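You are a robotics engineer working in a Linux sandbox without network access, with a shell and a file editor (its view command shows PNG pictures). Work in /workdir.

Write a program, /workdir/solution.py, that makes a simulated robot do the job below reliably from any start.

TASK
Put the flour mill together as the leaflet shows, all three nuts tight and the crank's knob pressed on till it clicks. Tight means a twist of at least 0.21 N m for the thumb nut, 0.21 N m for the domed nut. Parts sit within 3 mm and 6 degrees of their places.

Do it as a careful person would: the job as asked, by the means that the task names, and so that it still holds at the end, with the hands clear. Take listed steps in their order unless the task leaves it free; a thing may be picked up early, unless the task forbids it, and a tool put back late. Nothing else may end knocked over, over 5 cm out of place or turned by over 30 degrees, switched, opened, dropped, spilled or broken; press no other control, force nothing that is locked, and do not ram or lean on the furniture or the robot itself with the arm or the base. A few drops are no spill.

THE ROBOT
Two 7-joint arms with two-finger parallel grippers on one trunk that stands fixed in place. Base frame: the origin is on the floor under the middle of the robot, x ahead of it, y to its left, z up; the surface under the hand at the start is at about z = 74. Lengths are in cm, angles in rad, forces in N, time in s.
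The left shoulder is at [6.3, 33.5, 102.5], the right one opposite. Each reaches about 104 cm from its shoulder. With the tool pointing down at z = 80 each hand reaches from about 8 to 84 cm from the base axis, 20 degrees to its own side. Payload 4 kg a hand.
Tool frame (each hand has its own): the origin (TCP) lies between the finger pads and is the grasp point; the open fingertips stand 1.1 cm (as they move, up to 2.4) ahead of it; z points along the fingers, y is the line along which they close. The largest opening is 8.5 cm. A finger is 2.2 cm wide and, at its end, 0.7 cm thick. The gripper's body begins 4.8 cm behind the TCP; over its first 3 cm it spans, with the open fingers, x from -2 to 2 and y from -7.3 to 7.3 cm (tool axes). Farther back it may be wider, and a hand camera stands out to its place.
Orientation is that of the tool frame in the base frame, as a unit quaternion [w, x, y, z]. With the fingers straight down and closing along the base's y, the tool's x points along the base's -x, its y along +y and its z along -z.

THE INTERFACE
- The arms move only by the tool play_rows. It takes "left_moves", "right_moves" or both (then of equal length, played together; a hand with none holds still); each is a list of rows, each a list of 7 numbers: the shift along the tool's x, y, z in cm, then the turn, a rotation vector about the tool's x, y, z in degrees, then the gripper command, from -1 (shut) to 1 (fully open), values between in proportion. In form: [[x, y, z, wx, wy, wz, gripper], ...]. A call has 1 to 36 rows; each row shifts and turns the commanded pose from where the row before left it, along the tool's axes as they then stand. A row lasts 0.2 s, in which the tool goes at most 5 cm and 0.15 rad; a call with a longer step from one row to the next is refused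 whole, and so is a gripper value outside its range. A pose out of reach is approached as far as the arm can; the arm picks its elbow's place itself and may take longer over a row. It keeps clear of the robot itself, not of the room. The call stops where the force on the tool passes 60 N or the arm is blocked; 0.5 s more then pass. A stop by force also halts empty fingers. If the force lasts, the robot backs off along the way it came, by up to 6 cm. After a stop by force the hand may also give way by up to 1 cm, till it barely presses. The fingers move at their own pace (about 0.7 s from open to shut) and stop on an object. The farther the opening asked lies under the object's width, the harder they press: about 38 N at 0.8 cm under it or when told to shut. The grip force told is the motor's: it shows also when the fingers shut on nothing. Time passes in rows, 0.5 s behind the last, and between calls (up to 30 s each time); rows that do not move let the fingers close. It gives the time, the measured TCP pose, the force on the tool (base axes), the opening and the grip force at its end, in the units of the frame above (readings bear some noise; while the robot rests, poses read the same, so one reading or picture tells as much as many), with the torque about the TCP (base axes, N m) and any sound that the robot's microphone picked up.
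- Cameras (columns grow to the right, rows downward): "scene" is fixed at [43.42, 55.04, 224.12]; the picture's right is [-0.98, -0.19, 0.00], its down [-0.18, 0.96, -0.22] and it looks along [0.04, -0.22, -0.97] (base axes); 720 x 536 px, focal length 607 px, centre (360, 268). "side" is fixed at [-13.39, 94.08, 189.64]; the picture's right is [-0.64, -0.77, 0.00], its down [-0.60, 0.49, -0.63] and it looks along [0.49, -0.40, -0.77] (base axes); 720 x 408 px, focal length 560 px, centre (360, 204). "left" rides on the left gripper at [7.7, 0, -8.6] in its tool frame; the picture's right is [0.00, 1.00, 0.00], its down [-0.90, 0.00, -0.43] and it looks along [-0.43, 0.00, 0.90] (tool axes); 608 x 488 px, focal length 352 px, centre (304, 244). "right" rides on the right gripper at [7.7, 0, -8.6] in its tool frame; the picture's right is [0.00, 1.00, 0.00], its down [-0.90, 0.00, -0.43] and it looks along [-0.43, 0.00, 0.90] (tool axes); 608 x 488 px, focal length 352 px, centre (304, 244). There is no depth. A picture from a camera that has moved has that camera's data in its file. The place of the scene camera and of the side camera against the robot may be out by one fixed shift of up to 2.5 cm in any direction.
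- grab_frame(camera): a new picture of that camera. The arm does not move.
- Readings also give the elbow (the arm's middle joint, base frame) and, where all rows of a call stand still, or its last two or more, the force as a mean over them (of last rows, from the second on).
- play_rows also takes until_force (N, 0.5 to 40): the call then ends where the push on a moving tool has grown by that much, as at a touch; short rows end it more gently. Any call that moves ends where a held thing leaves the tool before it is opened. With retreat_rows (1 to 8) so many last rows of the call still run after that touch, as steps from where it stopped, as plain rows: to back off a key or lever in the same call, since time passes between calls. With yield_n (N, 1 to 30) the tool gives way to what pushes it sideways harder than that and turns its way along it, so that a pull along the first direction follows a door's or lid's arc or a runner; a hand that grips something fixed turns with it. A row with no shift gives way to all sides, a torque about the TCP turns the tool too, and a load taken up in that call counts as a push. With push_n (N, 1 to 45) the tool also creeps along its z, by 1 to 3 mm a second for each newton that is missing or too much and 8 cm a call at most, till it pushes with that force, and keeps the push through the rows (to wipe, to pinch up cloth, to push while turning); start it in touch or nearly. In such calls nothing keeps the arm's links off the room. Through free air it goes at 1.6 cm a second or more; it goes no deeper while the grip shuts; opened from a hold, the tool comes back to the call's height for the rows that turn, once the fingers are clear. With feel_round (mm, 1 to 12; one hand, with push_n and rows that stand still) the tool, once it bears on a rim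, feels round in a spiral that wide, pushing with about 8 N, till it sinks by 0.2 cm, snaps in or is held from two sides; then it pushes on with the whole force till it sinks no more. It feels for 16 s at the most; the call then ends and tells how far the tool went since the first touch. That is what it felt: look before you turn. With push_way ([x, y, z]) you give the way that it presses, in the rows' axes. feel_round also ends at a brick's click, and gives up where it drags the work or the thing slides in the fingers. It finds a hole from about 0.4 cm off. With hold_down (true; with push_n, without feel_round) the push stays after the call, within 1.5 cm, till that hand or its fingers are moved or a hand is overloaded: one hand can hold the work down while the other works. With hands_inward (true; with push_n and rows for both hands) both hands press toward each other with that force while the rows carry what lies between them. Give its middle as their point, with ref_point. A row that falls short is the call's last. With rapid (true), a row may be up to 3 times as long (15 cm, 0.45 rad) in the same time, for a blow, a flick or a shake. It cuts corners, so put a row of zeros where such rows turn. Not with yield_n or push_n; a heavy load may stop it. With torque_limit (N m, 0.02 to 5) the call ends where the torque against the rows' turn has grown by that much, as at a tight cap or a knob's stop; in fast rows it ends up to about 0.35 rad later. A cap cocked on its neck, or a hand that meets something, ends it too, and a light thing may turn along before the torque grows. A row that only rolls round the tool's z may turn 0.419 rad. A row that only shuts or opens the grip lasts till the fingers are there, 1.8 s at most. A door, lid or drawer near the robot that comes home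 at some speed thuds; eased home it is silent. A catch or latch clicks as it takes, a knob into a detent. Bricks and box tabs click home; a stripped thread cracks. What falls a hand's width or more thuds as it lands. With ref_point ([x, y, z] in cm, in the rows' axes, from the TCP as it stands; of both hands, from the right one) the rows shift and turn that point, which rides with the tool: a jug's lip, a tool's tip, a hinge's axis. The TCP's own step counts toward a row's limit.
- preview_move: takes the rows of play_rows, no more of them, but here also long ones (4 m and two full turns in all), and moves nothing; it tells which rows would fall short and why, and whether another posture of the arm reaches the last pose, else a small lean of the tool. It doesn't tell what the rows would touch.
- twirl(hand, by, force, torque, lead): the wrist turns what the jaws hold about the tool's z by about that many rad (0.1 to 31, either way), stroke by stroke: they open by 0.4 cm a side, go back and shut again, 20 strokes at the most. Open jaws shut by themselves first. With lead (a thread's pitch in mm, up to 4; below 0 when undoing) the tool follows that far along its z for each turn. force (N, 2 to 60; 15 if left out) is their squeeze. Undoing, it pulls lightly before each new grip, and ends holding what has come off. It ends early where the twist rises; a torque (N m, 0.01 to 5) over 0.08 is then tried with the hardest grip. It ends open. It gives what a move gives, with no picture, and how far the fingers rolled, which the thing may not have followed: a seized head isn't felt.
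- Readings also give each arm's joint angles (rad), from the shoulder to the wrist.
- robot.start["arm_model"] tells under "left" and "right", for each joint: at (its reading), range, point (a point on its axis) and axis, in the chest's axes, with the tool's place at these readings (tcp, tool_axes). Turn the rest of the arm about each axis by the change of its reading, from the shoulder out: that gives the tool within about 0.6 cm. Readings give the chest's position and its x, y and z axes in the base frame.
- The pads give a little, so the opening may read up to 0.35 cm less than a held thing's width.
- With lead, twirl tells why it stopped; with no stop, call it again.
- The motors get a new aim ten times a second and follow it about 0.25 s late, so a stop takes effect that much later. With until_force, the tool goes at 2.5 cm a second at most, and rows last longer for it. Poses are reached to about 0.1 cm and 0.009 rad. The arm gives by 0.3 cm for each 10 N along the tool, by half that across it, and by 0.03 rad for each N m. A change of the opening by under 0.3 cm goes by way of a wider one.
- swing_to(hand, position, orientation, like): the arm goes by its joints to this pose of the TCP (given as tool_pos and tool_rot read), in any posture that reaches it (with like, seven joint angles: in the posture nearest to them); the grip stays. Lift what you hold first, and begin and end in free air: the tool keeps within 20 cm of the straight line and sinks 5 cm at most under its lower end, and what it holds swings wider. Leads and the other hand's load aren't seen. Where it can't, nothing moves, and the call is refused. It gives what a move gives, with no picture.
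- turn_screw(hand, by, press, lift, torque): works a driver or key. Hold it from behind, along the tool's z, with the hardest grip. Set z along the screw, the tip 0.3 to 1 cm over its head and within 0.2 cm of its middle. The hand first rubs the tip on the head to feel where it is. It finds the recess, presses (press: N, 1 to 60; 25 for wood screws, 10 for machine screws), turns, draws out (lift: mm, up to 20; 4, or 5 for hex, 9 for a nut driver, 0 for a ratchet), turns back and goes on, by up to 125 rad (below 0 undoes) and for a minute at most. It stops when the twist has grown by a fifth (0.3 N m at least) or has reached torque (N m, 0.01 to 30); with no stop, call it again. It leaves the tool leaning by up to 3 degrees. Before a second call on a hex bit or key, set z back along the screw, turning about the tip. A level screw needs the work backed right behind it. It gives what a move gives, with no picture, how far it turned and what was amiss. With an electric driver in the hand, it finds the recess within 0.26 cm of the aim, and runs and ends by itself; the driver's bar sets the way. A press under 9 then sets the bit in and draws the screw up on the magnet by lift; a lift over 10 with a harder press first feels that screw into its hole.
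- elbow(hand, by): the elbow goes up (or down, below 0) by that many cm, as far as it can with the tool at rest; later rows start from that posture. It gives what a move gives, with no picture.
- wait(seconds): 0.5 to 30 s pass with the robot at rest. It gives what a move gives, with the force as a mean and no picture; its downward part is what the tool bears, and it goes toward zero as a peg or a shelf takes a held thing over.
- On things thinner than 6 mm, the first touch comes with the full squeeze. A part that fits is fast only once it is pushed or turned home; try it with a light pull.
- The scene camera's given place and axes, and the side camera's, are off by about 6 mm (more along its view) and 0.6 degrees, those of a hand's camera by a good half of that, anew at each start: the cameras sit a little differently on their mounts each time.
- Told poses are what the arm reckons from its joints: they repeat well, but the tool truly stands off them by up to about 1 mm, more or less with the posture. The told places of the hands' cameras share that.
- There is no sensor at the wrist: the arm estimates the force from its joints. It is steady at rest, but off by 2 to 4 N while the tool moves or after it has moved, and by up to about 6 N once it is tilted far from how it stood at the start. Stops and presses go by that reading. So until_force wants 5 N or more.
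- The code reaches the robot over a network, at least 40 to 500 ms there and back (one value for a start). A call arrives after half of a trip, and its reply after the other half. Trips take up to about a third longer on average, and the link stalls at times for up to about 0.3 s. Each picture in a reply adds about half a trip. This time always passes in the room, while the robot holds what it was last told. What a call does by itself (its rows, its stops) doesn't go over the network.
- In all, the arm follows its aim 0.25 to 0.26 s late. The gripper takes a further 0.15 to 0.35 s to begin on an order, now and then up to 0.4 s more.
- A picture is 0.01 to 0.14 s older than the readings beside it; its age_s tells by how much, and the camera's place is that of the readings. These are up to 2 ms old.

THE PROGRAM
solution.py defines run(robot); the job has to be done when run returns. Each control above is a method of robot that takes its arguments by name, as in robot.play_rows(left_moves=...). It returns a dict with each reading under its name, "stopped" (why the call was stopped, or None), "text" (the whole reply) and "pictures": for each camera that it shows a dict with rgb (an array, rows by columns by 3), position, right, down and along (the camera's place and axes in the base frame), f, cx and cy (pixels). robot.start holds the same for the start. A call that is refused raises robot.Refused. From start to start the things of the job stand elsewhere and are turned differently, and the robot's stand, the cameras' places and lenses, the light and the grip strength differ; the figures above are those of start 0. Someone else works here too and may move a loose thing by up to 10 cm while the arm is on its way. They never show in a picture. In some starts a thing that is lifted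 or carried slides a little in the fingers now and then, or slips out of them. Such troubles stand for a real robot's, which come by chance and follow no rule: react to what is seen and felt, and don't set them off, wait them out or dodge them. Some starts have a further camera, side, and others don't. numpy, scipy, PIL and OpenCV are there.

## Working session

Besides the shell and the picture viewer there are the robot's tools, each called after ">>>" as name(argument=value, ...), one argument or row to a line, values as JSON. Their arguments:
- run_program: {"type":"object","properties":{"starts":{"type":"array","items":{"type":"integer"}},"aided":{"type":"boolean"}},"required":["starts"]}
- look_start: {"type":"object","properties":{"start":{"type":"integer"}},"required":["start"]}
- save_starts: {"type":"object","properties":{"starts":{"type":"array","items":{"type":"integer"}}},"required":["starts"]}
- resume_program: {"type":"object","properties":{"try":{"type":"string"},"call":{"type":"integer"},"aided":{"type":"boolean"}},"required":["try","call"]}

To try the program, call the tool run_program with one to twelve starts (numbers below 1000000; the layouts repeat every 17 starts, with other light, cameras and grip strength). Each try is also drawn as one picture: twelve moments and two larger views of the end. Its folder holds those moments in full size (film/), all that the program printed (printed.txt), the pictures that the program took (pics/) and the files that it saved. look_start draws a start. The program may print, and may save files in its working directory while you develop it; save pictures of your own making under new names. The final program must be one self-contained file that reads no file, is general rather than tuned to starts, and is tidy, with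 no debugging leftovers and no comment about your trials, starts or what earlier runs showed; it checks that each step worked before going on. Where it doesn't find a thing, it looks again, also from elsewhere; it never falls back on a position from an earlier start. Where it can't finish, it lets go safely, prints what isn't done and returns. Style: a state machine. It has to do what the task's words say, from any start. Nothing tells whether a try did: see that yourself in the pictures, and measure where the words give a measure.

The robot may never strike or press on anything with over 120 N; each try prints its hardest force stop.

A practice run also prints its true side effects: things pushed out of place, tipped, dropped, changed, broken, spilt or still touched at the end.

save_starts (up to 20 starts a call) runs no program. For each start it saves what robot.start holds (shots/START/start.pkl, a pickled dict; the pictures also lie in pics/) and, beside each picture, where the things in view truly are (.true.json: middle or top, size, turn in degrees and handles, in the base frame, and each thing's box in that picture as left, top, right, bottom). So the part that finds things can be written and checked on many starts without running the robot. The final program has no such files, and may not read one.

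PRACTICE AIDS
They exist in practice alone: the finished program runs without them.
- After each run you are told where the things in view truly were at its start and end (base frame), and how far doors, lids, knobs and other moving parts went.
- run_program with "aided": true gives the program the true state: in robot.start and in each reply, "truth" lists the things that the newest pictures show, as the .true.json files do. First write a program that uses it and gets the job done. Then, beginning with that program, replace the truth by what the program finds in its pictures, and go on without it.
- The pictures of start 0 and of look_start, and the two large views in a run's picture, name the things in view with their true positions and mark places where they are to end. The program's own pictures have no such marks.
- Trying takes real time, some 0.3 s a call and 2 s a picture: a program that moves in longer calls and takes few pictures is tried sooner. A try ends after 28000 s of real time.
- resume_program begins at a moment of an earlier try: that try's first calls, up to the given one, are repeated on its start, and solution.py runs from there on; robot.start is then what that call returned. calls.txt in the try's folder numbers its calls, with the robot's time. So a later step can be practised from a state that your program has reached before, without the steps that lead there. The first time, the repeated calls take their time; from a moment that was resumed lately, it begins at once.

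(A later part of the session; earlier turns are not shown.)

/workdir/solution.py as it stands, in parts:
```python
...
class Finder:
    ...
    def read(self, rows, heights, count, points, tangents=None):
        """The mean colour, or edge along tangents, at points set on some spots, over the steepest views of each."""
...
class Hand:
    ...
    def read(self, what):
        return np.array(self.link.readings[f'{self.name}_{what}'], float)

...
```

View /workdir/v/a.png

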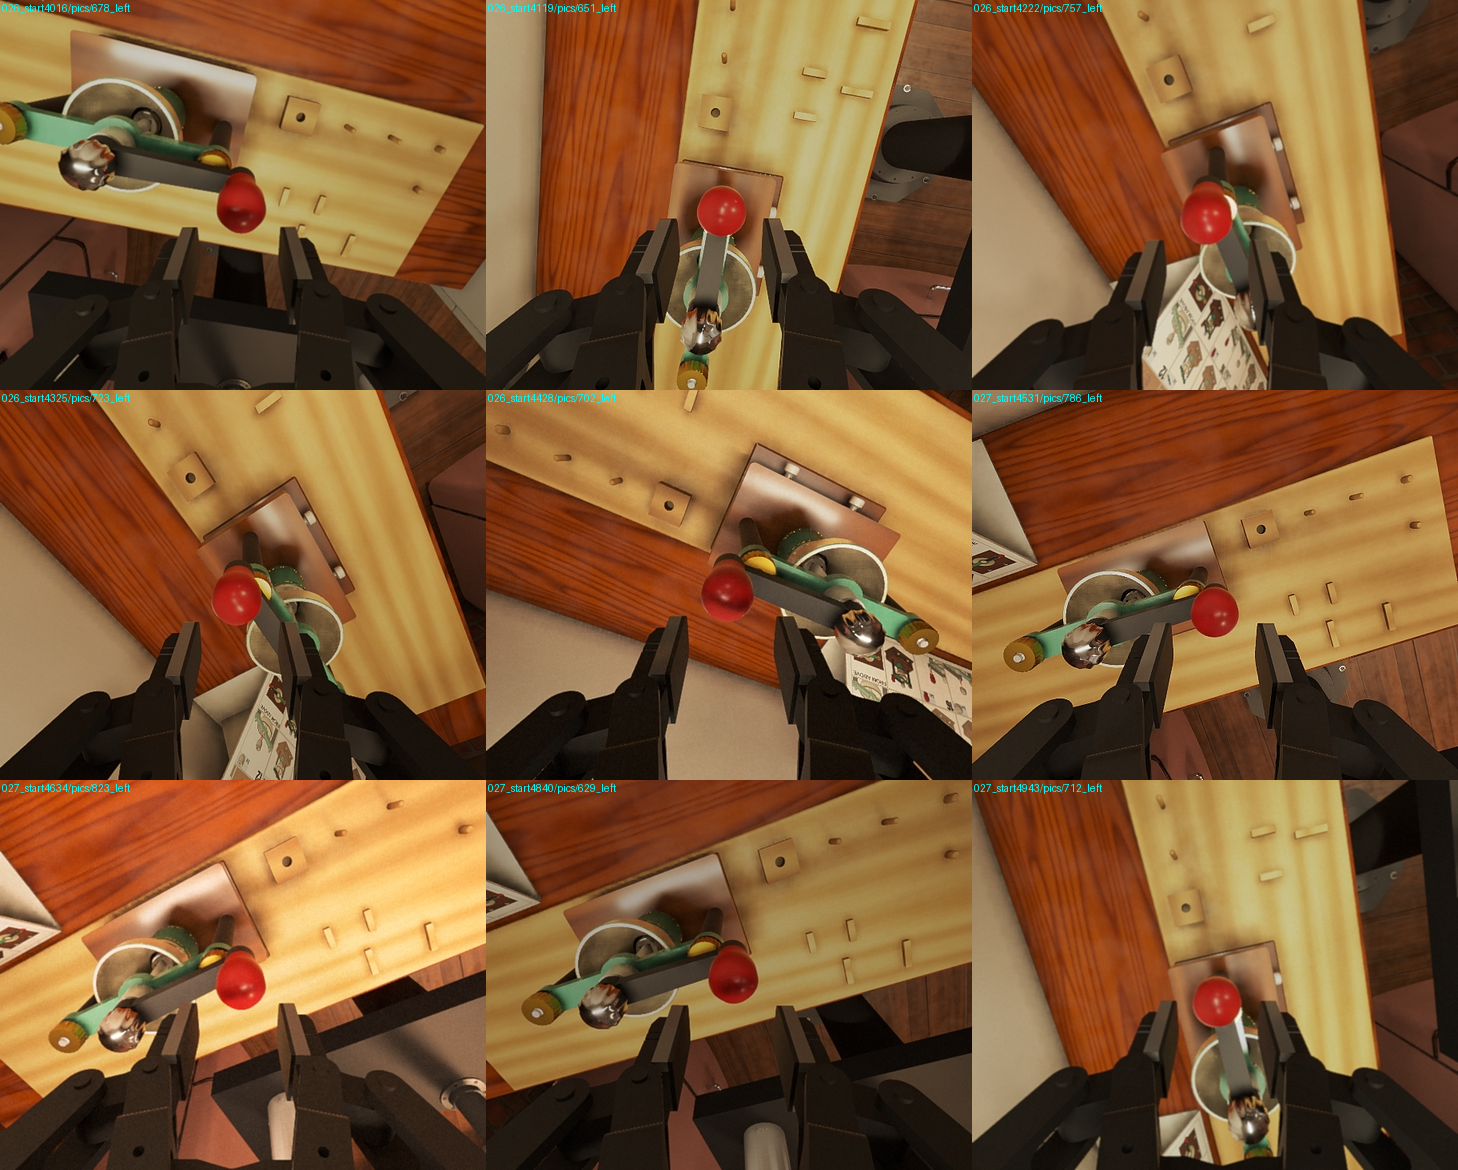

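View /workdir/runs/027_start4737/film.png

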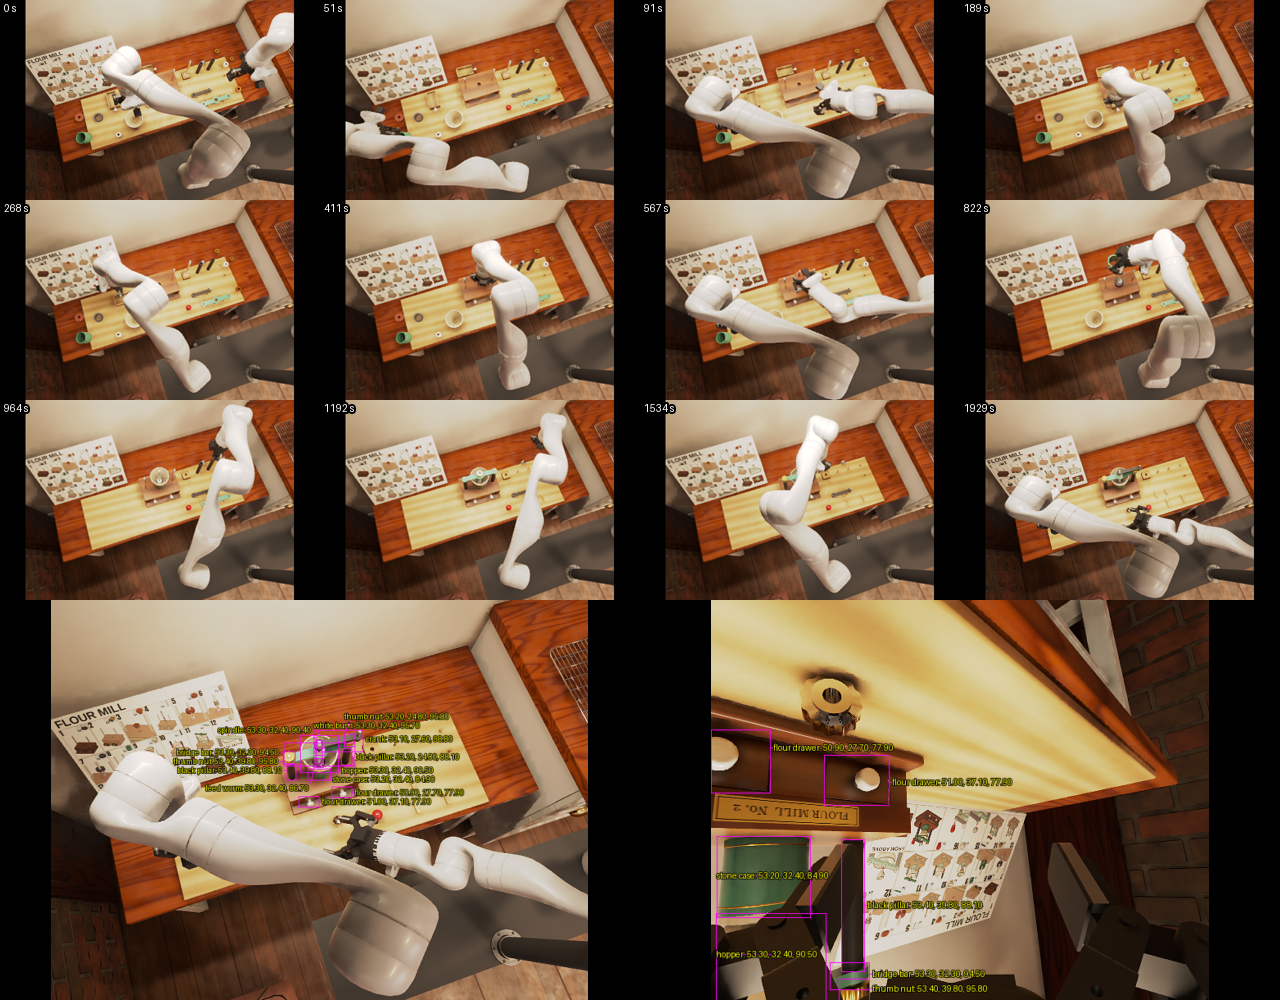

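```bash
cd /workdir; for d in runs/026_start* runs/027_start*; do [ -d $d ] && { echo "== $d $(cmp -s solution.py $d/solution.py && echo same)"; uniq -c $d/printed.txt; }; done; python -c "import ast;ast.parse(open('solution.py').read());print('parses')"; grep -nE "open\(|imwrite|pickle|truth|np\.(save|load)" solution.py | head
```

```text
== runs/026_start4016 same
      1 The mill is put together.
== runs/026_start4119 same
      1 The mill is put together.
== runs/026_start4222 same
      1 pick, thumb nut: the fingers missed it
      1 The mill is put together.
== runs/026_start4325 same
      1 The mill is put together.
== runs/026_start4428 same
      1 pick, lower millstone: the right hand stopped short
      1 The lower millstone has left the fingers.
      1 The mill is put together.
== runs/027_start4531 same
      1 pick, upper millstone: the left hand stopped short
      1 The upper millstone has left the fingers.
      1 approach, knob: it is no longer where it was
      1 The mill is put together.
== runs/027_start4634 same
      1 approach, domed nut: it lies the other way up
      1 The mill is put together.
== runs/027_start4737 same
      1 approach, drawer: it is no longer where it was
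      1 carry, bearing: the left arm stopped short
      1 The bearing has left the fingers.
      1 pick, domed nut: it is no longer between the fingers
      1 The domed nut has left the fingers.
      1 carry, domed nut: it does not sit in the fingers as it should
      1 pick, domed nut: the right hand stopped short
      8 recover, domed nut: the hand does not come free
      1 finish: the right arm stopped short
      1 Not done: domed nut, knob
== runs/027_start4840 same
      1 The mill is put together.
== runs/027_start4943 same
      1 The mill is put together.
parses
```

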